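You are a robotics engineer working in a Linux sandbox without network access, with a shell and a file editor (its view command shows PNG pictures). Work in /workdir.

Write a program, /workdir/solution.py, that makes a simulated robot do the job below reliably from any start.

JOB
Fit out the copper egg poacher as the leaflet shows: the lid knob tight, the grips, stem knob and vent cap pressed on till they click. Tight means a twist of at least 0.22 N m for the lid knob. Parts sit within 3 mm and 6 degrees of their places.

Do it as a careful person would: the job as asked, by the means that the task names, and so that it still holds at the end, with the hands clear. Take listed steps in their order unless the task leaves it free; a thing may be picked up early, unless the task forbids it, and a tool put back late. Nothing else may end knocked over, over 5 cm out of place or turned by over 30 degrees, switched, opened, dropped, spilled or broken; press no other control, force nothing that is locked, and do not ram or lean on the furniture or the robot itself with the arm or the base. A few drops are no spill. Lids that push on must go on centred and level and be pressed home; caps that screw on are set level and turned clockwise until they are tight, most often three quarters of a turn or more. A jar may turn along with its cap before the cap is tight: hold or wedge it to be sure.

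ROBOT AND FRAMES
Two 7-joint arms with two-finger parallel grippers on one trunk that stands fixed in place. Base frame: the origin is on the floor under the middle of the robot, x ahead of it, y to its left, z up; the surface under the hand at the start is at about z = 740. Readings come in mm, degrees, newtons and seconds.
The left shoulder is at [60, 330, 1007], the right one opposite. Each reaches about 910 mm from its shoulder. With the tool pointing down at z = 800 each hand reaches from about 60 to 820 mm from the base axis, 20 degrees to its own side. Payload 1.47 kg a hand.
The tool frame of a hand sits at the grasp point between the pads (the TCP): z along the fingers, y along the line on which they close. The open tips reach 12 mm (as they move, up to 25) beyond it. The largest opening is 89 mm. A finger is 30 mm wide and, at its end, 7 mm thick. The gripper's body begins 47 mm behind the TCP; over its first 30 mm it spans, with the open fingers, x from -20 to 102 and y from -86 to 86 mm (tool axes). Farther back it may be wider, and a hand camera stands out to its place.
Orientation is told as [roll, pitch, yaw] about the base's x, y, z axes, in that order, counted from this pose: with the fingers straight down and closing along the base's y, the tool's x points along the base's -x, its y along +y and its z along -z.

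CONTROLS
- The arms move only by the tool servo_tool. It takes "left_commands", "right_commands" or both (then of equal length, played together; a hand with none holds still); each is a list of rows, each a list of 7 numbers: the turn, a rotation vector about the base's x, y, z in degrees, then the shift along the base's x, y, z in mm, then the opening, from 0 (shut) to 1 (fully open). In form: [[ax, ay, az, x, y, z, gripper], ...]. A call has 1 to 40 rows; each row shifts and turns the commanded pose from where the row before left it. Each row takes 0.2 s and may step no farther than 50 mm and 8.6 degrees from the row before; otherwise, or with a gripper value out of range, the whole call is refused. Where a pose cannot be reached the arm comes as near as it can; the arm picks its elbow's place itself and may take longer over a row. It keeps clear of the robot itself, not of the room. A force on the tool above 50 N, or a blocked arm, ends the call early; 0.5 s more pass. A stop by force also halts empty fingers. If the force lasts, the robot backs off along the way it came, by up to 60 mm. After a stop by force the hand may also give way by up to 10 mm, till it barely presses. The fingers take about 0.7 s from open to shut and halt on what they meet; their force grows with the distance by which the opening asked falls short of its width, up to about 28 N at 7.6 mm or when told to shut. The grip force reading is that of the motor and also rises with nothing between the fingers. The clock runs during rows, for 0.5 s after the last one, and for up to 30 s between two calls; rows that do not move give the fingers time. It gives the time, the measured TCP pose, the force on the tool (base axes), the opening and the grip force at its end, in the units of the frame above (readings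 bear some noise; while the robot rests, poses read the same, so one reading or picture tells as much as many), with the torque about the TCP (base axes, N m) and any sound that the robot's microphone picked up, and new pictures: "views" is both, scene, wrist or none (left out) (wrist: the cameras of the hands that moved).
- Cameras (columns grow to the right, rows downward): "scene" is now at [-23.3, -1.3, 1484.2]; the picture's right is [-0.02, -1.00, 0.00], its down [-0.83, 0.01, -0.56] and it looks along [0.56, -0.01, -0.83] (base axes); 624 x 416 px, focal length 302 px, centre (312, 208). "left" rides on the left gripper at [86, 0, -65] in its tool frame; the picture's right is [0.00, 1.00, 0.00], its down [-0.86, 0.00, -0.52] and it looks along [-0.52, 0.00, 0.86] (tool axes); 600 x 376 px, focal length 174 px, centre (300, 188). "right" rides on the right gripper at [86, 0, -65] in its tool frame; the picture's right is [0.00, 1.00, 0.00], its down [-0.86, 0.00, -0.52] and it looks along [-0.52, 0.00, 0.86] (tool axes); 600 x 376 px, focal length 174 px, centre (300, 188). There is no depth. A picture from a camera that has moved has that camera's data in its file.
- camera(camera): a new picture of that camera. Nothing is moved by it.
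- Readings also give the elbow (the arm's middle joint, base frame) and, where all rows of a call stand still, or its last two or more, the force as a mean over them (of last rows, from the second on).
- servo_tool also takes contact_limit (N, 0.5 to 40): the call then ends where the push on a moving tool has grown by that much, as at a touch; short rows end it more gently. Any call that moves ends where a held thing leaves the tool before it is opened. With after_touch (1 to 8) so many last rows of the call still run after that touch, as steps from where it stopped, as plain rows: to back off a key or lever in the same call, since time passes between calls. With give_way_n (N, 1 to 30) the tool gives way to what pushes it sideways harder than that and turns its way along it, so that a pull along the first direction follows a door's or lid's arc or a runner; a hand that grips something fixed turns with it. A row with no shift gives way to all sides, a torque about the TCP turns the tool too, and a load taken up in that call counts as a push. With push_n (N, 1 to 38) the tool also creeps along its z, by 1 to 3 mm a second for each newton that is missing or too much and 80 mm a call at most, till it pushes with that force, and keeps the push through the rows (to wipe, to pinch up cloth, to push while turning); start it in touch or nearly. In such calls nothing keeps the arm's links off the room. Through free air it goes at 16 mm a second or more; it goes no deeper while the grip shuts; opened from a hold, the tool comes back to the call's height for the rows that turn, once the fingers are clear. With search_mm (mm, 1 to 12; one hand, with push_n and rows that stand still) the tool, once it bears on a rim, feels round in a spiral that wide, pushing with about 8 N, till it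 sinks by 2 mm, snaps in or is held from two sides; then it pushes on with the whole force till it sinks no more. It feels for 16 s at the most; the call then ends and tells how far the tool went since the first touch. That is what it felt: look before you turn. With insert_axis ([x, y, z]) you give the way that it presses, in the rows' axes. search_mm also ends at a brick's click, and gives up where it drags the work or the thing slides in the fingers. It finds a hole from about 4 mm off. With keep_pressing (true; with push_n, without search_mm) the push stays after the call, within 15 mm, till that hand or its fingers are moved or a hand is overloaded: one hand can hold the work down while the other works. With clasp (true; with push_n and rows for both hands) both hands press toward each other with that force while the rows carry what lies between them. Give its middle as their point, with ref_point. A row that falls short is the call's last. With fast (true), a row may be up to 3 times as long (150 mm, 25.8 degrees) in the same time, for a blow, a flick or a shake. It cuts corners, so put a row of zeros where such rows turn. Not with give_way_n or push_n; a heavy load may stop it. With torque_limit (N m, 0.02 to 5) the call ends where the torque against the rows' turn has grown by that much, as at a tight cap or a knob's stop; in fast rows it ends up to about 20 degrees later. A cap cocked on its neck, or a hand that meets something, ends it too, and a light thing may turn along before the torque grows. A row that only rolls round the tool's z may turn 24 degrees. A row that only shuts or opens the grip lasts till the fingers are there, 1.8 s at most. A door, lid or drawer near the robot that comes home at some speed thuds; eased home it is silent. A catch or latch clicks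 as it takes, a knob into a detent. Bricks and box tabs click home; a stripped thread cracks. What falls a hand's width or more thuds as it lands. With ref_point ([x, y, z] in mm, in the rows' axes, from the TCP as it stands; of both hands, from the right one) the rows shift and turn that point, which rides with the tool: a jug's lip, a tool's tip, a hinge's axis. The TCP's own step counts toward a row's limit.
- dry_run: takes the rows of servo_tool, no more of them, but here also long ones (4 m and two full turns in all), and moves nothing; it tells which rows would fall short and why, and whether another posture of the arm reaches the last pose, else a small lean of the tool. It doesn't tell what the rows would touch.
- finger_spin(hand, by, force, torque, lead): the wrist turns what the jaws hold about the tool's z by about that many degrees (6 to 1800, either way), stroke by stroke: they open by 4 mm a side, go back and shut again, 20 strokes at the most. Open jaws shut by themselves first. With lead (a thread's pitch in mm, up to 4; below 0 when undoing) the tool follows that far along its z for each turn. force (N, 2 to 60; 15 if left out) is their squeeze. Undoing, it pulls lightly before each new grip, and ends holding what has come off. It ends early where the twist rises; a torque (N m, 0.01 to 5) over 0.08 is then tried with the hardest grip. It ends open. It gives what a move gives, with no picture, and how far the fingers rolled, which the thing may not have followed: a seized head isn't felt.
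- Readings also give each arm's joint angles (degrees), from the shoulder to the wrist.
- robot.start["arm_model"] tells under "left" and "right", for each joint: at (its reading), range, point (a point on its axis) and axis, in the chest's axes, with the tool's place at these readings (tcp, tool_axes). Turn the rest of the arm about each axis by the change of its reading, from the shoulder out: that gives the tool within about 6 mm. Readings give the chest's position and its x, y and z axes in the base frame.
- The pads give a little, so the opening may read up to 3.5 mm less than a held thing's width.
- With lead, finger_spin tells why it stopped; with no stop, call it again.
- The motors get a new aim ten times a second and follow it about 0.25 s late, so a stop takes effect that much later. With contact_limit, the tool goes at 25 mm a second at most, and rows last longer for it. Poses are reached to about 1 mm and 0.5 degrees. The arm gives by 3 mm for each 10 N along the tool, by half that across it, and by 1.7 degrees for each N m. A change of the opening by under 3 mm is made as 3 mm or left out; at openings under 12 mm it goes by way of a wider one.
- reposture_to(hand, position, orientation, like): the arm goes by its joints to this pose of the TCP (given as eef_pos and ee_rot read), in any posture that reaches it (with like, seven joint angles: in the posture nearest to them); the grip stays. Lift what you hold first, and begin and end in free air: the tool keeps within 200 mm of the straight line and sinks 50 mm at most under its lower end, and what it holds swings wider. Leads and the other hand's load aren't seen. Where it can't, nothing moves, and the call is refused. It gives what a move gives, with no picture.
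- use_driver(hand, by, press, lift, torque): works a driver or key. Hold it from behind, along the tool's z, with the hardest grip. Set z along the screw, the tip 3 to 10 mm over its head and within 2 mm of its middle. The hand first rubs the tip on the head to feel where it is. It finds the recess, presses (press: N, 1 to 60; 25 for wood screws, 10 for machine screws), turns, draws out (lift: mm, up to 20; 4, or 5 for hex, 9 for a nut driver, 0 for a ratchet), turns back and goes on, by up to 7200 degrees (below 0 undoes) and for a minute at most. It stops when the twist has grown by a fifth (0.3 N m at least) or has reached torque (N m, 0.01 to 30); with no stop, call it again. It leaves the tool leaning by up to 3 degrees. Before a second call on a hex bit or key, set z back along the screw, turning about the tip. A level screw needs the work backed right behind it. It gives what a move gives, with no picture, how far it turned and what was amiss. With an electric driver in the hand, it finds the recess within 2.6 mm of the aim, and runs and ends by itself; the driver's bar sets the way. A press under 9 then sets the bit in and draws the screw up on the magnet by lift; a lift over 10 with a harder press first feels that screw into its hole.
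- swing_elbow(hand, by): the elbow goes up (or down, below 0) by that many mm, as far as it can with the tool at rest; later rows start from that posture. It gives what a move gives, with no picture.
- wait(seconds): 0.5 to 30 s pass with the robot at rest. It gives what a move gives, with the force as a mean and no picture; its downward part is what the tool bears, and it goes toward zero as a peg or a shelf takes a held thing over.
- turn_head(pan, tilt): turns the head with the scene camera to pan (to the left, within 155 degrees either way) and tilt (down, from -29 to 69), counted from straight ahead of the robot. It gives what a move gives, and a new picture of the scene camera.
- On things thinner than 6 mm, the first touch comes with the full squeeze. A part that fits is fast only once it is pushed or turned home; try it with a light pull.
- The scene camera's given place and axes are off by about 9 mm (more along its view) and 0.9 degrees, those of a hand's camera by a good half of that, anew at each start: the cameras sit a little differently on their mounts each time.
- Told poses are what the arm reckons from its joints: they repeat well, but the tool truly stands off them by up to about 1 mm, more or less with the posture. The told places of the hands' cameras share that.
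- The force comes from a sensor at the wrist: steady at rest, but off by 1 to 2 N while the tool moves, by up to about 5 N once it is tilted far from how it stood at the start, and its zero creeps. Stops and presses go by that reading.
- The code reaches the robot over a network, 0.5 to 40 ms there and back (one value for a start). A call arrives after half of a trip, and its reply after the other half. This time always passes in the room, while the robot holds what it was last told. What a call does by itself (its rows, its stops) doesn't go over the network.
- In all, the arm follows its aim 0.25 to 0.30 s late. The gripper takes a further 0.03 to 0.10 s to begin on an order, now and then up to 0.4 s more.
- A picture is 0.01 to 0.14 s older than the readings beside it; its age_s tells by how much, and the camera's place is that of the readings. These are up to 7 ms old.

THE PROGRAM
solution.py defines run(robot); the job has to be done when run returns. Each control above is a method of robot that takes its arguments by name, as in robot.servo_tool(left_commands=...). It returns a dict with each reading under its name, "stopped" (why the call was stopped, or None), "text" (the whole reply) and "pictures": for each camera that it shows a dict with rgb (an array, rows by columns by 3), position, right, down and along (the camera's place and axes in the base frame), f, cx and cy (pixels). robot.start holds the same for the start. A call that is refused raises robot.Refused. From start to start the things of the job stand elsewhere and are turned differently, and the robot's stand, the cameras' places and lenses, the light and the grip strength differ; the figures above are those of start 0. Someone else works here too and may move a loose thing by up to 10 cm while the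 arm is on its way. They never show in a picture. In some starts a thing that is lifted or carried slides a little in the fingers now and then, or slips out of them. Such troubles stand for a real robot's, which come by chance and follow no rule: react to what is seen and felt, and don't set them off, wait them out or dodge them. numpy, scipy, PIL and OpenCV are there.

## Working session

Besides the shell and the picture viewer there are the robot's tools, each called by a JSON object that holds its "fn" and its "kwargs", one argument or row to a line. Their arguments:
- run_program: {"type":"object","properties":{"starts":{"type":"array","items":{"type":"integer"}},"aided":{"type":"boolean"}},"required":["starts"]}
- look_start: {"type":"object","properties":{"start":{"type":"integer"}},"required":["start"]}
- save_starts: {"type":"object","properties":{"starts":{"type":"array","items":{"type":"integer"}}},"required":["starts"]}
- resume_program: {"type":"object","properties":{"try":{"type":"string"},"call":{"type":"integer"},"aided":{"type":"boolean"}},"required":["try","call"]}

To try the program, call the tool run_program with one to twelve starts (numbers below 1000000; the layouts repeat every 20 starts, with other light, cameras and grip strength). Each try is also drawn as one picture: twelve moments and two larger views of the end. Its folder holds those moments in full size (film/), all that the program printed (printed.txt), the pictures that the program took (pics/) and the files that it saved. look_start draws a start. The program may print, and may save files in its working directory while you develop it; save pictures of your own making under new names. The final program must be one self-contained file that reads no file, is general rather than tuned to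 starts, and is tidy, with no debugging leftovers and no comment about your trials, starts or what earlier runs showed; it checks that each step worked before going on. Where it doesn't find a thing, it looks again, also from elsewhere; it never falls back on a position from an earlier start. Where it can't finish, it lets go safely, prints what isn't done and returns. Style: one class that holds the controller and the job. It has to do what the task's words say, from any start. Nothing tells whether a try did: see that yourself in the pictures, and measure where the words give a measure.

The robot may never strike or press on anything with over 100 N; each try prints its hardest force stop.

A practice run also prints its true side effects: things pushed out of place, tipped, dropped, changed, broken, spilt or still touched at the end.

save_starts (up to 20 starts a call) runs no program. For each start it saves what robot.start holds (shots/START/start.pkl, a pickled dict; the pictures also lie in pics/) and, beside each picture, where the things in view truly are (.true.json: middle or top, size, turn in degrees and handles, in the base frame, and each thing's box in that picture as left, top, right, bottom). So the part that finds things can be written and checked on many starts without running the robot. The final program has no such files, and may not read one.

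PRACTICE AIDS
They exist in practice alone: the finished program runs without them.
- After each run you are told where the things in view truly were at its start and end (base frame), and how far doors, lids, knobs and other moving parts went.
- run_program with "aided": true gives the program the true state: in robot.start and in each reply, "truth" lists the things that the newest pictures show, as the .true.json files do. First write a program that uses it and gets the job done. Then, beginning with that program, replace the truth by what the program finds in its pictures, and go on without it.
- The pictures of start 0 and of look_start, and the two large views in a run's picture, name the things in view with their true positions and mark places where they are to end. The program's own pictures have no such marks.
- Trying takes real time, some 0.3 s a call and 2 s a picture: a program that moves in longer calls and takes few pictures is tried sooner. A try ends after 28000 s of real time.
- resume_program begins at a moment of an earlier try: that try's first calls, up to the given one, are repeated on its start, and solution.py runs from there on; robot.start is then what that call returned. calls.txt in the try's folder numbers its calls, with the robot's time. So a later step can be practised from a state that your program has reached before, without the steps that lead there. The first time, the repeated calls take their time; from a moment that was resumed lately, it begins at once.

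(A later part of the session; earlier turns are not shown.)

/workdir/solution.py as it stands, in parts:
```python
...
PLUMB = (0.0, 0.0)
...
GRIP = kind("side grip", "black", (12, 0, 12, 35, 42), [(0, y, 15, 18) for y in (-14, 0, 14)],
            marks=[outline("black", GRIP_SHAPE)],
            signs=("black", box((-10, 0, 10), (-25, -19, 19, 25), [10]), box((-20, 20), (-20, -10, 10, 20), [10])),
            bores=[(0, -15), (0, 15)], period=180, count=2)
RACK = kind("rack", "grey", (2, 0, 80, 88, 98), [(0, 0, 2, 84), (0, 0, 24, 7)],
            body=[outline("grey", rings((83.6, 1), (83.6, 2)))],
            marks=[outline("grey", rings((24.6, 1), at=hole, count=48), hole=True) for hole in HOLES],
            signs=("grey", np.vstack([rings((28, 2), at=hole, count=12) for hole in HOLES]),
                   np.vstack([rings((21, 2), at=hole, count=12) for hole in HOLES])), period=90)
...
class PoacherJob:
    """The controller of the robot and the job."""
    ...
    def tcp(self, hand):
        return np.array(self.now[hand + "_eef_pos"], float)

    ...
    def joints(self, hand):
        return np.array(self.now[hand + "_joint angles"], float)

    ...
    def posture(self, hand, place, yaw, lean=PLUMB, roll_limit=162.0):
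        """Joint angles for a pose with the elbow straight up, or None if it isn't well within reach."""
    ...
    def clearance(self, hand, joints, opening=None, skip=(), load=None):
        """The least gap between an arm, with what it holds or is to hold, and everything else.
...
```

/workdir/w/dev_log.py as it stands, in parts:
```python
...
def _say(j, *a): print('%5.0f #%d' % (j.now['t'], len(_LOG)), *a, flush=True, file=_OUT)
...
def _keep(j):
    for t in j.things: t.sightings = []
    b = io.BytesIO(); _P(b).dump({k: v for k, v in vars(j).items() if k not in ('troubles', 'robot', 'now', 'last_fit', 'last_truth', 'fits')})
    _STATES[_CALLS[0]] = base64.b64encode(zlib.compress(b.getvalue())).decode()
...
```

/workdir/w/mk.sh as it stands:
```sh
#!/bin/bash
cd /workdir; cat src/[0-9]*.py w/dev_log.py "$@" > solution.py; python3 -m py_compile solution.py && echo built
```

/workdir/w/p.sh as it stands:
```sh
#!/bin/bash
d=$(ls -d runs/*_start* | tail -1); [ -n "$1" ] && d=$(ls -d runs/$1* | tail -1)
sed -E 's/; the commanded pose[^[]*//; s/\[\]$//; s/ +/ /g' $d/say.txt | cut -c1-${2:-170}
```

{"fn": "run_program", "kwargs": {
  "starts": [241,242,243,244,245,246,247,248,249,250,254,256]
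}}

```text
start 241: the program ran to its end; ended at 956 s after 457 calls; force stops 0; side effects: none; picture: runs/066_start241/film.png
truly, at the start (base frame, mm): copper pan middle [565.0, -20.0, 773.0], turned -90.0 degrees; cup rack middle [637.0, 255.0, 752.0], turned -73.0 degrees; egg cup middle [397.0, 173.0, 761.0], turned -19.0 degrees; egg cup middle [405.0, 290.0, 761.0], turned 7.0 degrees; egg cup middle [560.0, 487.0, 761.0], turned 110.0 degrees; egg cup middle [489.0, 159.0, 761.0], turned 77.0 degrees; copper lid middle [551.0, -304.0, 762.0], turned -94.0 degrees; brass knob collar middle [378.0, -245.0, 744.0], turned 5.0 degrees; side grip middle [392.0, 42.0, 747.0], turned -43.0 degrees; side grip middle [707.0, 47.0, 747.0], turned -148.0 degrees; stem knob middle [587.0, 386.0, 747.0], turned -85.0 degrees; lid knob middle [402.0, -367.0, 753.0], turned -140.0 degrees; vent cap middle [402.0, -105.0, 747.0], turned 154.0 degrees
truly, at the end (base frame, mm): copper pan middle [567.0, -19.0, 773.0], turned -90.0 degrees; cup rack middle [567.0, -19.0, 794.0], turned -91.0 degrees; egg cup middle [601.0, -53.0, 782.0], turned -46.0 degrees; egg cup middle [602.0, 15.0, 782.0], turned 44.0 degrees; egg cup middle [533.0, -52.0, 782.0], turned -136.0 degrees; egg cup middle [534.0, 15.0, 782.0], turned 133.0 degrees; copper lid middle [567.0, -18.0, 822.0], turned -91.0 degrees; brass knob collar middle [567.0, -18.0, 828.0], turned 34.0 degrees; side grip middle [566.0, -131.0, 802.0], turned -91.0 degrees; side grip middle [567.0, 93.0, 802.0], turned -89.0 degrees; stem knob middle [567.0, -19.0, 805.0], turned -113.0 degrees; lid knob middle [567.0, -18.0, 846.0], turned -129.0 degrees; vent cap middle [567.0, -60.0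, 831.0], turned 153.0 degrees
setback: the right hand missed the side grip
the poacher is fitted out

start 242: the program ran to its end; ended at 1470 s after 731 calls; force stops 0; side effects: none; picture: runs/066_start242/film.png
truly, at the start (base frame, mm): copper pan middle [464.0, 161.0, 773.0], turned -172.0 degrees; cup rack middle [443.0, 402.0, 752.0], turned -43.0 degrees; egg cup middle [272.0, 352.0, 761.0], turned -7.0 degrees; egg cup middle [487.0, 574.0, 761.0], turned 124.0 degrees; egg cup middle [259.0, 434.0, 761.0], turned 177.0 degrees; copper lid middle [484.0, -169.0, 762.0], turned -91.0 degrees; brass knob collar middle [305.0, -155.0, 744.0], turned -53.0 degrees; side grip middle [255.0, 171.0, 747.0], turned 115.0 degrees; side grip middle [318.0, -33.0, 747.0], turned 73.0 degrees; stem knob middle [319.0, 549.0, 747.0], turned 62.0 degrees; lid knob middle [289.0, -266.0, 753.0], turned -157.0 degrees; vent cap middle [217.0, -203.0, 747.0], turned -28.0 degrees; leaflet middle [744.0, 179.0, 873.0], turned -96.0 degrees
truly, at the end (base frame, mm): copper pan middle [467.0, 162.0, 773.0], turned -177.0 degrees; copper lid middle [468.0, 161.0, 822.0], turned -177.0 degrees; brass knob collar middle [467.0, 161.0, 828.0], turned -49.0 degrees; side grip middle [579.0, 168.0, 802.0], turned -177.0 degrees; side grip middle [355.0, 155.0, 802.0], turned -177.0 degrees; lid knob middle [468.0, 161.0, 846.0], turned -138.0 degrees; vent cap middle [426.0, 159.0, 831.0], turned -90.0 degrees; stitched buffing mop middle [380.0, -640.0, 1111.0], turned -150.0 degrees
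setback: the vent cap slipped out of the left hand
the poacher is fitted out

start 243: the program ran to its end; ended at 826 s after 393 calls; force stops 0; side effects: none; picture: runs/066_start243/film.png
truly, at the start (base frame, mm): copper pan middle [475.0, 31.0, 773.0], turned -169.0 degrees; cup rack middle [531.0, 399.0, 752.0], turned 78.0 degrees; egg cup middle [490.0, 555.0, 761.0], turned -37.0 degrees; egg cup middle [309.0, 297.0, 761.0], turned 13.0 degrees; egg cup middle [291.0, 403.0, 761.0], turned 97.0 degrees; egg cup middle [384.0, 212.0, 761.0], turned 23.0 degrees; copper lid middle [495.0, -298.0, 762.0], turned 50.0 degrees; brass knob collar middle [316.0, -270.0, 744.0], turned 96.0 degrees; side grip middle [295.0, 84.0, 747.0], turned -28.0 degrees; side grip middle [285.0, -12.0, 747.0], turned -173.0 degrees; stem knob middle [376.0, 324.0, 747.0], turned 152.0 degrees; lid knob middle [298.0, -349.0, 753.0], turned -95.0 degrees; vent cap middle [588.0, -141.0, 747.0], turned 58.0 degrees; leaflet middle [785.0, 95.0, 873.0], turned -90.0 degrees
truly, at the end (base frame, mm): copper pan middle [480.0, 33.0, 773.0], turned -170.0 degrees; cup rack middle [480.0, 34.0, 794.0], turned 10.0 degrees; egg cup middle [452.0, -5.0, 782.0], turned -123.0 degrees; egg cup middle [519.0, 6.0, 782.0], turned -34.0 degrees; egg cup middle [508.0, 73.0, 782.0], turned 55.0 degrees; egg cup middle [441.0, 62.0, 782.0], turned 145.0 degrees; copper lid middle [479.0, 34.0, 822.0], turned -169.0 degrees; brass knob collar middle [479.0, 34.0, 828.0], turned 107.0 degrees; side grip middle [590.0, 53.0, 802.0], turned 10.0 degrees; side grip middle [369.0, 14.0, 802.0], turned -170.0 degrees; stem knob middle [480.0, 34.0, 805.0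], turned 102.0 degrees; lid knob middle [479.0, 34.0, 846.0], turned -68.0 degrees; vent cap middle [438.0, 26.0, 831.0], turned 69.0 degrees
the poacher is fitted out

start 244: the program ran to its end; ended at 1168 s after 557 calls; force stops 0; side effects: none; picture: runs/066_start244/film.png
truly, at the start (base frame, mm): copper pan middle [438.0, 90.0, 773.0], turned -83.0 degrees; cup rack middle [504.0, 347.0, 752.0], turned 78.0 degrees; egg cup middle [260.0, 481.0, 761.0], turned -19.0 degrees; egg cup middle [250.0, 394.0, 761.0], turned -7.0 degrees; egg cup middle [305.0, 578.0, 761.0], turned 100.0 degrees; egg cup middle [354.0, 333.0, 761.0], turned 104.0 degrees; copper lid middle [468.0, -185.0, 762.0], turned 157.0 degrees; brass knob collar middle [289.0, -150.0, 744.0], turned -89.0 degrees; side grip middle [252.0, 257.0, 747.0], turned -164.0 degrees; side grip middle [272.0, 154.0, 747.0], turned 165.0 degrees; stem knob middle [321.0, 263.0, 747.0], turned 117.0 degrees; lid knob middle [317.0, -377.0, 753.0], turned 93.0 degrees; vent cap middle [224.0, -232.0, 747.0], turned 39.0 degrees; leaflet middle [727.0, 92.0, 873.0], turned -88.0 degrees
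truly, at the end (base frame, mm): copper pan middle [443.0, 90.0, 773.0], turned -85.0 degrees; copper lid middle [444.0, 89.0, 822.0], turned -85.0 degrees; brass knob collar middle [444.0, 89.0, 828.0], turned -84.0 degrees; side grip middle [453.0, -22.0, 802.0], turned 94.0 degrees; side grip middle [434.0, 201.0, 802.0], turned -85.0 degrees; lid knob middle [444.0, 89.0, 846.0], turned 114.0 degrees; vent cap middle [447.0, 47.0, 831.0], turned 49.0 degrees
setback: the lid knob doesn't go in
setback: the vent cap slipped out of the left hand
the poacher is fitted out

start 245: the program ran to its end; ended at 919 s after 416 calls; force stops 0; side effects: none; picture: runs/066_start245/film.png
truly, at the start (base frame, mm): copper pan middle [415.0, -70.0, 773.0], turned -90.0 degrees; cup rack middle [498.0, 192.0, 752.0], turned 22.0 degrees; egg cup middle [256.0, -44.0, 761.0], turned -72.0 degrees; egg cup middle [503.0, 381.0, 761.0], turned 89.0 degrees; egg cup middle [290.0, 401.0, 761.0], turned 76.0 degrees; egg cup middle [297.0, 189.0, 761.0], turned -18.0 degrees; copper lid middle [397.0, -391.0, 762.0], turned -4.0 degrees; brass knob collar middle [240.0, -260.0, 744.0], turned 77.0 degrees; side grip middle [574.0, -59.0, 747.0], turned -97.0 degrees; side grip middle [571.0, -195.0, 747.0], turned 43.0 degrees; stem knob middle [333.0, 258.0, 747.0], turned -3.0 degrees; vent cap middle [339.0, -267.0, 747.0], turned 177.0 degrees; leaflet middle [737.0, -125.0, 873.0], turned -92.0 degrees
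truly, at the end (base frame, mm): copper pan middle [417.0, -70.0, 773.0], turned -90.0 degrees; copper lid middle [418.0, -70.0, 822.0], turned -90.0 degrees; brass knob collar middle [418.0, -70.0, 828.0], turned 108.0 degrees; side grip middle [417.0, 42.0, 802.0], turned -89.0 degrees; side grip middle [417.0, -182.0, 802.0], turned 90.0 degrees; lid knob middle [418.0, -70.0, 846.0], turned 159.0 degrees; vent cap middle [418.0, -112.0, 831.0], turned 177.0 degrees
the poacher is fitted out

start 246: the program ran to its end; ended at 887 s after 415 calls; force stops 0; side effects: none; picture: runs/066_start246/film.png
truly, at the start (base frame, mm): copper pan middle [487.0, 40.0, 773.0], turned 84.0 degrees; cup rack middle [665.0, 324.0, 752.0], turned -178.0 degrees; egg cup middle [422.0, 279.0, 761.0], turned -145.0 degrees; egg cup middle [403.0, 374.0, 761.0], turned -65.0 degrees; egg cup middle [315.0, 306.0, 761.0], turned -1.0 degrees; egg cup middle [319.0, 173.0, 761.0], turned 120.0 degrees; copper lid middle [505.0, -270.0, 762.0], turned -10.0 degrees; brass knob collar middle [290.0, -225.0, 744.0], turned -129.0 degrees; side grip middle [331.0, 51.0, 747.0], turned 151.0 degrees; side grip middle [285.0, -112.0, 747.0], turned -60.0 degrees; stem knob middle [334.0, 463.0, 747.0], turned -106.0 degrees; lid knob middle [339.0, -319.0, 753.0], turned 54.0 degrees; vent cap middle [284.0, -442.0, 747.0], turned 107.0 degrees; leaflet middle [744.0, -67.0, 873.0], turned -90.0 degrees
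truly, at the end (base frame, mm): copper pan middle [488.0, 45.0, 773.0], turned 84.0 degrees; cup rack middle [489.0, 46.0, 794.0], turned 174.0 degrees; egg cup middle [451.0, 16.0, 782.0], turned -141.0 degrees; egg cup middle [527.0, 77.0, 782.0], turned 40.0 degrees; egg cup middle [519.0, 9.0, 782.0], turned -51.0 degrees; egg cup middle [459.0, 84.0, 782.0], turned 128.0 degrees; copper lid middle [489.0, 46.0, 822.0], turned -96.0 degrees; brass knob collar middle [489.0, 46.0, 828.0], turned -105.0 degrees; side grip middle [500.0, 157.0, 802.0], turned 85.0 degrees; side grip middle [477.0, -66.0, 802.0], turned -97.0 degrees; stem knob middle [489.0, 46.0, 805.0], turned -172.0 degrees; lid knob middle [489.0, 46.0, 846.0], turned 63.0 degrees; vent cap middle [485.0, 4.0, 831.0], turned 161.0 degrees
the poacher is fitted out

start 247: the program ran to its end; ended at 1142 s after 535 calls; force stops 0; side effects: none; picture: runs/066_start247/film.png
truly, at the start (base frame, mm): copper pan middle [517.0, -90.0, 773.0], turned -90.0 degrees; cup rack middle [720.0, 253.0, 752.0], turned -94.0 degrees; egg cup middle [398.0, 162.0, 761.0], turned -11.0 degrees; egg cup middle [356.0, 9.0, 761.0], turned 86.0 degrees; egg cup middle [499.0, 444.0, 761.0], turned 128.0 degrees; egg cup middle [678.0, -38.0, 761.0], turned 5.0 degrees; copper lid middle [598.0, -362.0, 762.0], turned 91.0 degrees; brass knob collar middle [399.0, -453.0, 744.0], turned 112.0 degrees; side grip middle [537.0, 179.0, 747.0], turned -49.0 degrees; side grip middle [505.0, 94.0, 747.0], turned -120.0 degrees; stem knob middle [606.0, 102.0, 747.0], turned -43.0 degrees; lid knob middle [330.0, -290.0, 753.0], turned 174.0 degrees; vent cap middle [345.0, -381.0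, 747.0], turned -166.0 degrees
truly, at the end (base frame, mm): copper pan middle [518.0, -93.0, 773.0], turned -94.0 degrees; cup rack middle [519.0, -93.0, 794.0], turned -95.0 degrees; egg cup middle [550.0, -130.0, 782.0], turned -50.0 degrees; egg cup middle [556.0, -62.0, 782.0], turned 41.0 degrees; egg cup middle [488.0, -57.0, 782.0], turned 130.0 degrees; egg cup middle [483.0, -124.0, 782.0], turned -139.0 degrees; copper lid middle [518.0, -93.0, 822.0], turned -94.0 degrees; brass knob collar middle [518.0, -93.0, 828.0], turned 167.0 degrees; side grip middle [527.0, 19.0, 802.0], turned -93.0 degrees; side grip middle [510.0, -205.0, 802.0], turned -95.0 degrees; stem knob middle [519.0, -93.0, 805.0], turned -48.0 degrees; lid knob middle [518.0, -93.0, 846.0], turned -176.0 degrees
setback: the rack doesn't go in
the poacher is fitted out

start 248: the program ran to its end; ended at 949 s after 442 calls; force stops 0; side effects: none; picture: runs/066_start248/film.png
truly, at the start (base frame, mm): copper pan middle [410.0, -32.0, 773.0], turned -90.0 degrees; cup rack middle [510.0, 211.0, 752.0], turned -85.0 degrees; egg cup middle [330.0, 258.0, 761.0], turned -53.0 degrees; egg cup middle [441.0, 438.0, 761.0], turned -145.0 degrees; egg cup middle [313.0, 355.0, 761.0], turned -81.0 degrees; egg cup middle [260.0, 148.0, 761.0], turned 39.0 degrees; copper lid middle [525.0, -339.0, 762.0], turned 73.0 degrees; brass knob collar middle [249.0, 20.0, 744.0], turned -74.0 degrees; side grip middle [555.0, 7.0, 747.0], turned 94.0 degrees; side grip middle [240.0, -49.0, 747.0], turned -99.0 degrees; stem knob middle [221.0, 287.0, 747.0], turned -139.0 degrees; lid knob middle [341.0, -355.0, 753.0], turned -125.0 degrees; vent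 cap middle [277.0, -205.0, 747.0], turned -174.0 degrees; leaflet middle [734.0, 14.0, 873.0], turned -95.0 degrees
truly, at the end (base frame, mm): copper pan middle [411.0, -27.0, 773.0], turned -91.0 degrees; cup rack middle [412.0, -27.0, 794.0], turned -90.0 degrees; egg cup middle [446.0, -62.0, 782.0], turned -45.0 degrees; egg cup middle [378.0, 7.0, 782.0], turned 136.0 degrees; egg cup middle [378.0, -61.0, 782.0], turned -134.0 degrees; egg cup middle [446.0, 6.0, 782.0], turned 43.0 degrees; copper lid middle [412.0, -27.0, 822.0], turned -90.0 degrees; brass knob collar middle [412.0, -26.0, 828.0], turned -104.0 degrees; side grip middle [412.0, 85.0, 802.0], turned 91.0 degrees; side grip middle [410.0, -139.0, 802.0], turned -92.0 degrees; stem knob middle [412.0, -27.0, 805.0], turned -169.0 degrees; lid knob middle [412.0, -27.0, 846.0], turned -81.0 degrees; vent cap middle [412.0, -69.0, 831.0], turned -173.0 degrees
the poacher is fitted out

start 249: the program ran to its end; ended at 1324 s after 635 calls; force stops 0; side effects: none; picture: runs/066_start249/film.png
truly, at the start (base frame, mm): copper pan middle [720.0, 99.0, 773.0], turned 178.0 degrees; cup rack middle [710.0, 318.0, 752.0], turned -79.0 degrees; egg cup middle [501.0, 421.0, 761.0], turned 89.0 degrees; egg cup middle [524.0, 275.0, 761.0], turned 87.0 degrees; egg cup middle [501.0, 516.0, 761.0], turned -22.0 degrees; egg cup middle [519.0, 155.0, 761.0], turned 56.0 degrees; copper lid middle [715.0, -225.0, 762.0], turned 70.0 degrees; brass knob collar middle [476.0, -153.0, 744.0], turned 2.0 degrees; side grip middle [522.0, 73.0, 747.0], turned 85.0 degrees; side grip middle [509.0, -98.0, 747.0], turned 98.0 degrees; stem knob middle [740.0,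 460.0, 747.0], turned -4.0 degrees; lid knob middle [550.0, -424.0, 753.0], turned -51.0 degrees; vent cap middle [565.0, -349.0, 747.0], turned -27.0 degrees
truly, at the end (base frame, mm): copper pan middle [625.0, 18.0, 773.0], turned -95.0 degrees; copper lid middle [626.0, 17.0, 822.0], turned -93.0 degrees; brass knob collar middle [626.0, 17.0, 828.0], turned -9.0 degrees; side grip middle [634.0, 130.0, 802.0], turned 87.0 degrees; side grip middle [616.0, -93.0, 802.0], turned 84.0 degrees; lid knob middle [626.0, 17.0, 846.0], turned -45.0 degrees; vent cap middle [623.0, -25.0, 831.0], turned 146.0 degrees; stitched buffing mop middle [630.0, -690.0, 1111.0], turned -150.0 degrees
setback: the egg cup slipped out of the left hand
setback: the vent cap slipped out of the right hand
the poacher is fitted out

start 250: the program ran to its end; ended at 996 s after 464 calls; force stops 0; side effects: none; picture: runs/066_start250/film.png
truly, at the start (base frame, mm): copper pan middle [401.0, 31.0, 773.0], turned -92.0 degrees; cup rack middle [509.0, 451.0, 752.0], turned 82.0 degrees; egg cup middle [243.0, 115.0, 761.0], turned 155.0 degrees; egg cup middle [341.0, 368.0, 761.0], turned 140.0 degrees; egg cup middle [557.0, 283.0, 761.0], turned -78.0 degrees; egg cup middle [322.0, 238.0, 761.0], turned -79.0 degrees; copper lid middle [530.0, -343.0, 762.0], turned -44.0 degrees; brass knob collar middle [464.0, -136.0, 744.0], turned 179.0 degrees; side grip middle [243.0, 342.0, 747.0], turned 64.0 degrees; side grip middle [336.0, -414.0, 747.0], turned -16.0 degrees; stem knob middle [552.0, 134.0, 747.0], turned -172.0 degrees; lid knob middle [236.0, -216.0, 753.0], turned -174.0 degrees; vent cap middle [211.0, -323.0, 747.0],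 turned -19.0 degrees; leaflet middle [742.0, 26.0, 873.0], turned -92.0 degrees
truly, at the end (base frame, mm): copper pan middle [403.0, 32.0, 773.0], turned -92.0 degrees; copper lid middle [404.0, 34.0, 822.0], turned -93.0 degrees; brass knob collar middle [404.0, 33.0, 828.0], turned -155.0 degrees; side grip middle [407.0, 144.0, 802.0], turned 89.0 degrees; side grip middle [400.0, -80.0, 802.0], turned 88.0 degrees; lid knob middle [404.0, 34.0, 846.0], turned -165.0 degrees; vent cap middle [402.0, -8.0, 831.0], turned 38.0 degrees; stitched buffing mop middle [580.0, -740.0, 1111.0], turned 170.0 degrees
setback: the right hand can't get a look at [244. 343. 755.]
setback: there is no clear way for the left hand
the poacher is fitted out

start 254: the program ran to its end; ended at 1185 s after 568 calls; force stops 0; side effects: none; picture: runs/066_start254/film.png
truly, at the start (base frame, mm): copper pan middle [639.0, 96.0, 773.0], turned -94.0 degrees; cup rack middle [701.0, 373.0, 752.0], turned -73.0 degrees; egg cup middle [446.0, 328.0, 761.0], turned -12.0 degrees; egg cup middle [542.0, 448.0, 761.0], turned -22.0 degrees; egg cup middle [559.0, 619.0, 761.0], turned -46.0 degrees; egg cup middle [534.0, 307.0, 761.0], turned 61.0 degrees; copper lid middle [670.0, -204.0, 762.0], turned 37.0 degrees; brass knob collar middle [495.0, -84.0, 744.0], turned -50.0 degrees; side grip middle [417.0, 112.0, 747.0], turned -174.0 degrees; side grip middle [496.0, 156.0, 747.0], turned -3.0 degrees; stem knob middle [445.0, 220.0, 747.0], turned -51.0 degrees; lid knob middle [494.0, -163.0, 753.0], turned 66.0 degrees; vent cap middle [585.0, -378.0, 747.0], turned 5.0 degrees
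truly, at the end (base frame, mm): copper pan middle [597.0, 56.0, 773.0], turned -96.0 degrees; copper lid middle [597.0, 57.0, 822.0], turned -96.0 degrees; brass knob collar middle [597.0, 57.0, 828.0], turned -25.0 degrees; side grip middle [609.0, 168.0, 802.0], turned -95.0 degrees; side grip middle [584.0, -55.0, 802.0], turned -98.0 degrees; lid knob middle [597.0, 57.0, 846.0], turned 75.0 degrees; stitched buffing mop middle [580.0, -640.0, 1111.0], turned -150.0 degrees
setback: the left hand missed the pan's lug
setback: the egg cup doesn't go in
the poacher is fitted out

start 256: the program ran to its end; ended at 1205 s after 603 calls; force stops 0; side effects: none; picture: runs/066_start256/film.png
truly, at the start (base frame, mm): copper pan middle [440.0, 103.0, 773.0], turned 177.0 degrees; cup rack middle [597.0, 336.0, 752.0], turned -61.0 degrees; egg cup middle [362.0, 376.0, 761.0], turned -65.0 degrees; egg cup middle [256.0, 484.0, 761.0], turned -141.0 degrees; egg cup middle [426.0, 628.0, 761.0], turned 0.0 degrees; egg cup middle [418.0, 267.0, 761.0], turned 19.0 degrees; copper lid middle [473.0, -199.0, 762.0], turned 34.0 degrees; brass knob collar middle [255.0, 42.0, 744.0], turned -119.0 degrees; side grip middle [270.0, 179.0, 747.0], turned -26.0 degrees; side grip middle [255.0, -45.0, 747.0], turned 35.0 degrees; stem knob middle [526.0, 520.0, 747.0], turned 81.0 degrees; lid knob middle [223.0, -273.0, 753.0], turned -54.0 degrees; vent cap middle [280.0, -184.0, 747.0], turned -17.0 degrees; leaflet middle [744.0, -24.0, 873.0], turned -91.0 degrees
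truly, at the end (base frame, mm): copper pan middle [444.0, 104.0, 773.0], turned 175.0 degrees; copper lid middle [444.0, 105.0, 822.0], turned 175.0 degrees; brass knob collar middle [444.0, 104.0, 828.0], turned -94.0 degrees; side grip middle [556.0, 94.0, 802.0], turned 176.0 degrees; side grip middle [333.0, 115.0, 802.0], turned -4.0 degrees; lid knob middle [444.0, 105.0, 846.0], turned -16.0 degrees; vent cap middle [402.0, 109.0, 831.0], turned 7.0 degrees
setback: the side grip slipped out of the right hand
the poacher is fitted out
```

```bash
cd /workdir; cat w/ends.py; python3 w/ends.py 066; ls runs/066_start242; cat runs/066_start242/printed.txt
```

```text
import sys,glob,cv2,numpy as np,os
tiles=[]
for d in sorted(sum((glob.glob('runs/'+a+'*') for a in sys.argv[1:]),[])):
    p=sorted(x for x in glob.glob(d+'/pics/*.png'))[-1]
    im=cv2.imread(p); im=cv2.resize(im[0:300,100:500],(400,300)); cv2.putText(im,d[5:],(4,16),0,0.55,(0,255,255),2); tiles.append(im)
while len(tiles)%4: tiles.append(np.zeros_like(tiles[0]))
cv2.imwrite('w/ends.png',np.vstack([np.hstack(tiles[i:i+4]) for i in range(0,len(tiles),4)]))
calls.txt
film
film.png
pics
printed.txt
solution.py
setback: the vent cap slipped out of the left hand
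the poacher is fitted out
```

View /workdir/w/ends.png

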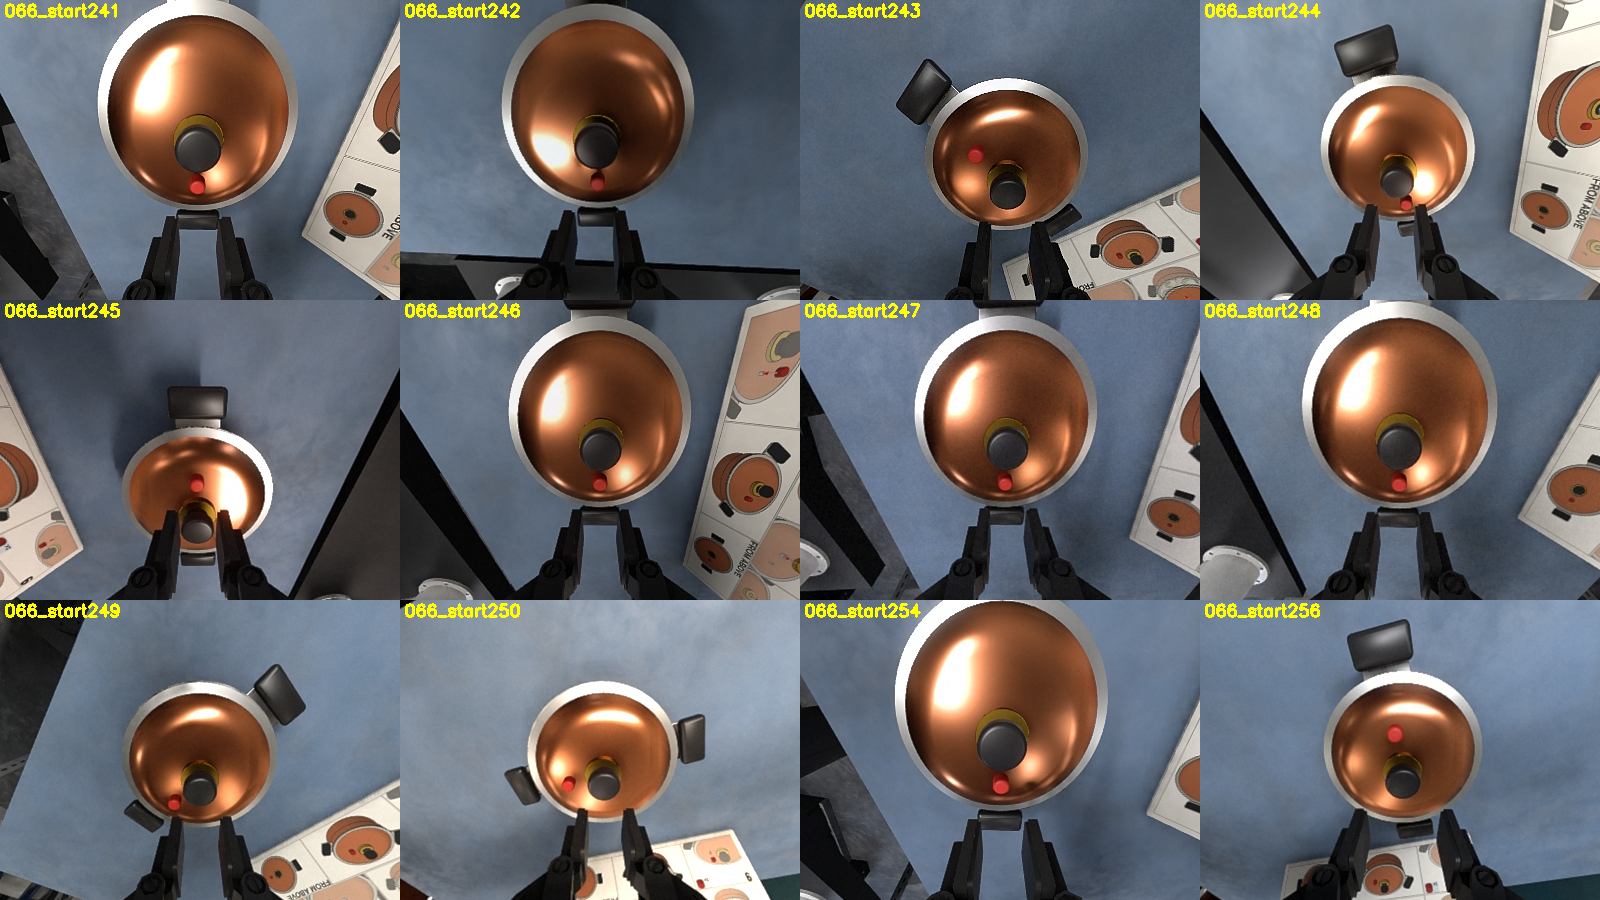

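```bash
cd /workdir; head -c 900 runs/066_start250/calls.txt; echo; echo ....; wc -l runs/066_start250/calls.txt runs/066_start242/calls.txt; ls runs/066_start242/pics | wc -l
```

```text
1 2.2 s reposture_to
2 7.6 s reposture_to
3 7.6 s camera
4 10.5 s reposture_to
5 10.6 s camera
6 13.1 s reposture_to
7 13.1 s camera
8 15.8 s reposture_to
9 15.8 s camera
10 18.4 s reposture_to
11 18.4 s camera
12 20.2 s reposture_to
13 20.2 s camera
14 23.4 s reposture_to
15 23.4 s camera
16 26.6 s reposture_to
17 26.6 s camera
18 28.6 s reposture_to
19 38.4 s reposture_to
20 38.4 s camera
21 41.0 s reposture_to
22 41.0 s camera
23 43.6 s reposture_to
24 43.7 s camera
25 46.4 s reposture_to
26 46.4 s camera
27 48.1 s reposture_to
28 48.1 s camera
29 51.4 s reposture_to
30 51.4 s camera
31 54.7 s reposture_to
32 54.7 s camera
33 57.0 s reposture_to
34 68.8 s reposture_to
35 68.8 s camera
36 73.2 s reposture_to
37 73.2 s camera
38 74.6 s servo_tool
39 77.4 s reposture_to
40 77.5 s camera
41 81.2 s reposture_to
42 81.2 s camera
43 82.6 s reposture_to
44 87.9 s servo_tool
45 89.4 s servo_to
....
  464 runs/066_start250/calls.txt
  731 runs/066_start242/calls.txt
 1195 total
438
```

View /workdir/runs/066_start242/film.png

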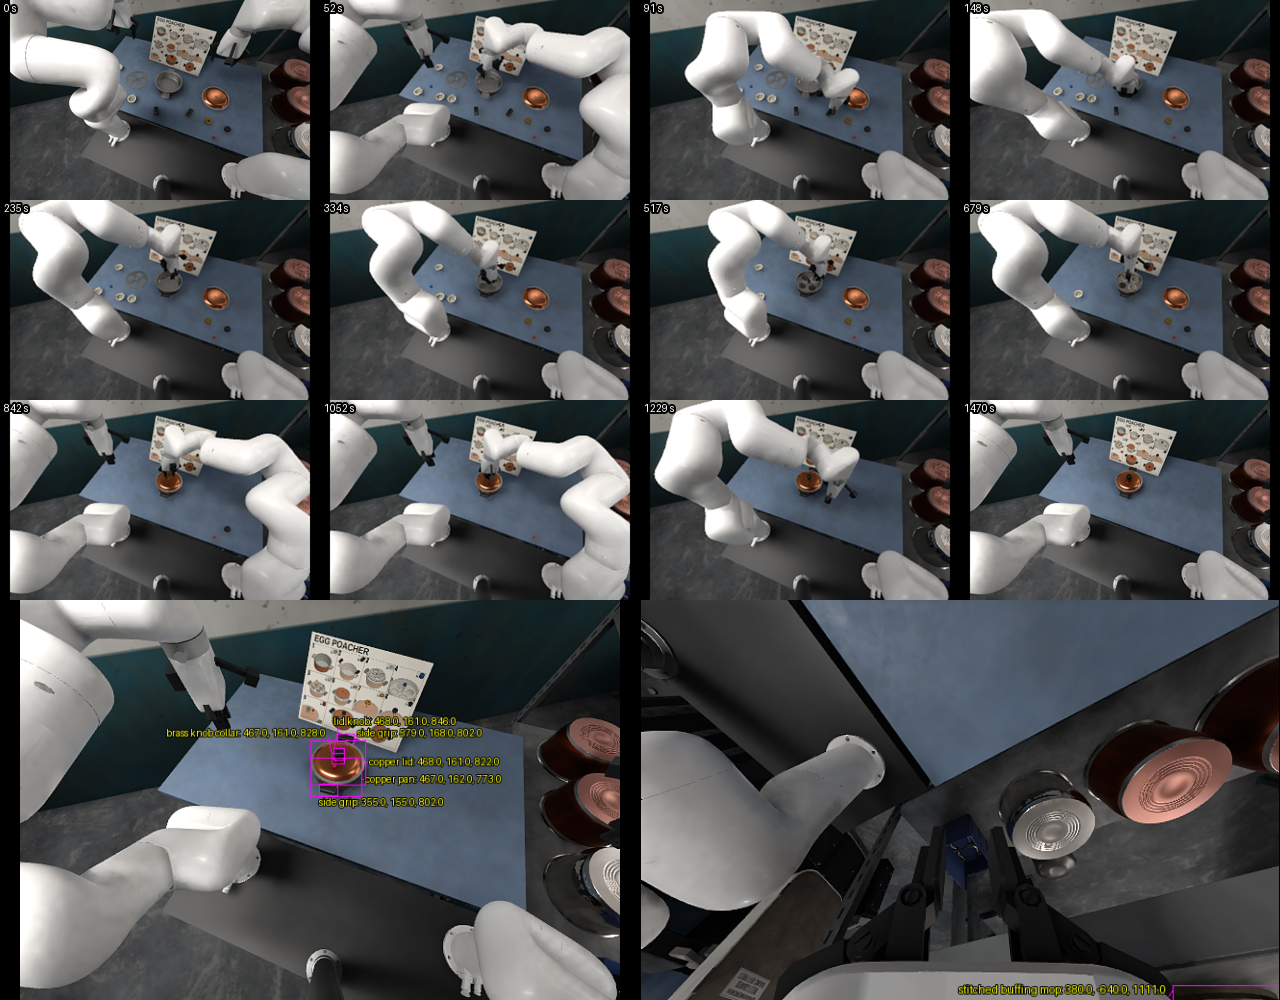

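```bash
cd /workdir; cp solution.py final_066.py; cat > w/dev_q.py <<'EOF'
_tv = PoacherJob.travel
def _tv2(j, h, place, yaw, lean=PLUMB):
    try: return _tv(j, h, place, yaw, lean)
    except RuntimeError as e:
        goal = j.posture(h, place, yaw, lean, roll_limit=172)
        _say(j, 'TRAVEL FAILED', h, j.tcp(h), j.joints(h), '->', place, yaw, goal, 'other', j.tcp('left'), j.tcp('right'), 'clear', j.clearance(h, j.joints(h)), goal is not None and j.clearance(h, goal), [f.name for f in traceback.extract_stack()[-7:-1]])
        pickle.dump({k: v for k, v in j.now.items() if k != 'pictures'}, open('now.pkl', 'wb')); _keep(j)
        raise
PoacherJob.travel = _tv2
_un = PoacherJob.undone
PoacherJob.undone = lambda j: [t for t in _un(j) if t.kind in (GRIP, RACK)]
EOF
w/mk.sh w/dev_q.py
```

```text
built
```

{"fn": "run_program", "kwargs": {
  "starts": [250],
  "aided": true
}}

```text
start 250: the program ran to its end; ended at 287 s after 133 calls; force stops 0; side effects: none; picture: runs/067_start250/film.png
truly, at the start (base frame, mm): copper pan middle [401.0, 31.0, 773.0], turned -92.0 degrees; cup rack middle [509.0, 451.0, 752.0], turned 82.0 degrees; egg cup middle [243.0, 115.0, 761.0], turned 155.0 degrees; egg cup middle [341.0, 368.0, 761.0], turned 140.0 degrees; egg cup middle [557.0, 283.0, 761.0], turned -78.0 degrees; egg cup middle [322.0, 238.0, 761.0], turned -79.0 degrees; copper lid middle [530.0, -343.0, 762.0], turned -44.0 degrees; brass knob collar middle [464.0, -136.0, 744.0], turned 179.0 degrees; side grip middle [243.0, 342.0, 747.0], turned 64.0 degrees; side grip middle [336.0, -414.0, 747.0], turned -16.0 degrees; stem knob middle [552.0, 134.0, 747.0], turned -172.0 degrees; lid knob middle [236.0, -216.0, 753.0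], turned -174.0 degrees; vent cap middle [211.0, -323.0, 747.0], turned -19.0 degrees; leaflet middle [742.0, 26.0, 873.0], turned -92.0 degrees
truly, at the end (base frame, mm): copper pan middle [403.0, 32.0, 773.0], turned -92.0 degrees; cup rack middle [403.0, 33.0, 794.0], turned -2.0 degrees; egg cup middle [243.0, 115.0, 761.0], turned 155.0 degrees; egg cup middle [341.0, 368.0, 761.0], turned 140.0 degrees; egg cup middle [557.0, 283.0, 761.0], turned -78.0 degrees; egg cup middle [322.0, 238.0, 761.0], turned -79.0 degrees; copper lid middle [530.0, -343.0, 762.0], turned -44.0 degrees; brass knob collar middle [464.0, -136.0, 744.0], turned 179.0 degrees; side grip middle [407.0, 144.0, 802.0], turned 89.0 degrees; side grip middle [399.0, -80.0, 802.0], turned 88.0 degrees; stem knob middle [552.0, 134.0, 747.0], turned -172.0 degrees; lid knob middle [236.0, -216.0, 753.0], turned -174.0 degrees; vent cap middle [211.0, -323.0, 747.0], turned -19.0 degrees; stitched buffing mop middle [580.0, -740.0, 1111.0], turned 170.0 degrees
setback: the right hand can't get a look at [244. 343. 755.]
END lid-pan [ 127. -375.  -11.] yaw 48 cap z 747 r 320
the poacher is fitted out
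cpu 32
```

```bash
cd /workdir; cp final_066.py solution.py; w/p.sh 067_start250 420 | grep -v "poacher \["
```

```text
 0 #0 == side grip call 0
 61 #15 survey stem(552,134,0) side(244,343,64) egg(244,115,155) pan(402,31,88) egg(323,238,289) rack(511,452,82) egg(342,369,142) egg(559,283,279) lid(237,-215,-1) collar(464,-136,-0) vent(212,-323,0) side(337,-414,164) lid(531,-343,316) leaflet [650.76 29.46 740. -1.65]
 61 #15 == side grip call 33 lost side grip
 61 #15 == side grip call 33
 96 #19 took side grip right [ 336.01 -414.33 740. 163.99] yaw 164 lean 0 0 off [-0.29 -0. 24.9 ] w 56.2
 106 #20 in [0.42 0.07 1. ] F [-0.2 -0.1 0.5] j3 18
 112 #20 pressed [401. -76.4 818.7] y-91.7 F[-4.6 -7.2 19.2] T0.10 w56.2
 123 #22 == side grip call 59
setback: the right hand can't get a look at [244. 343. 755.]
 134 #24 == side grip call 64
 144 #26 == side grip call 69
 167 #28 took side grip left [244.27 343.15 740. 64.37] yaw 64 lean 30 0 off [-14.2 -0. 24.94] w 56.2
 177 #28 set down [275. 470. 740. 109.37] yaw 109 pitch 30
 177 #28 == side grip call 84
 206 #32 took side grip left [274.67 470.55 740. 109.48] yaw 109 lean 0 0 off [ 0.29 -0. 24.5 ] w 56.2
 215 #33 in [-0.18 -0.06 1.2 ] F [-0.3 -0.1 0.3] j3 33
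 221 #33 pressed [407.4 144.5 818.5] y89.0 F[-3.9 8. 18.4] T-0.12 w56.2
 232 #35 == rack call 110
 261 #39 took rack left [509.81 451.8 740. 81.64] yaw 210 lean 0 0 off [ 0.02 -0. 29.2 ] w 12.9
 271 #40 in [0.35 0.1 0. ] F [-0.2 0.5 0.1] j3 25
 283 #42 sits rack [ 1.3 -0.6 0. 0. ] 0.94 true [ 1. 0. 0. -0.]
END lid-pan [ 127. -375. -11.] yaw 48 cap z 747 r 320
the poacher is fitted out
cpu 32
```

```bash
cd /workdir; sed -i '/^_un = /d; /^PoacherJob.undone/d' w/dev_q.py; w/mk.sh w/dev_q.py
```

```text
built
```

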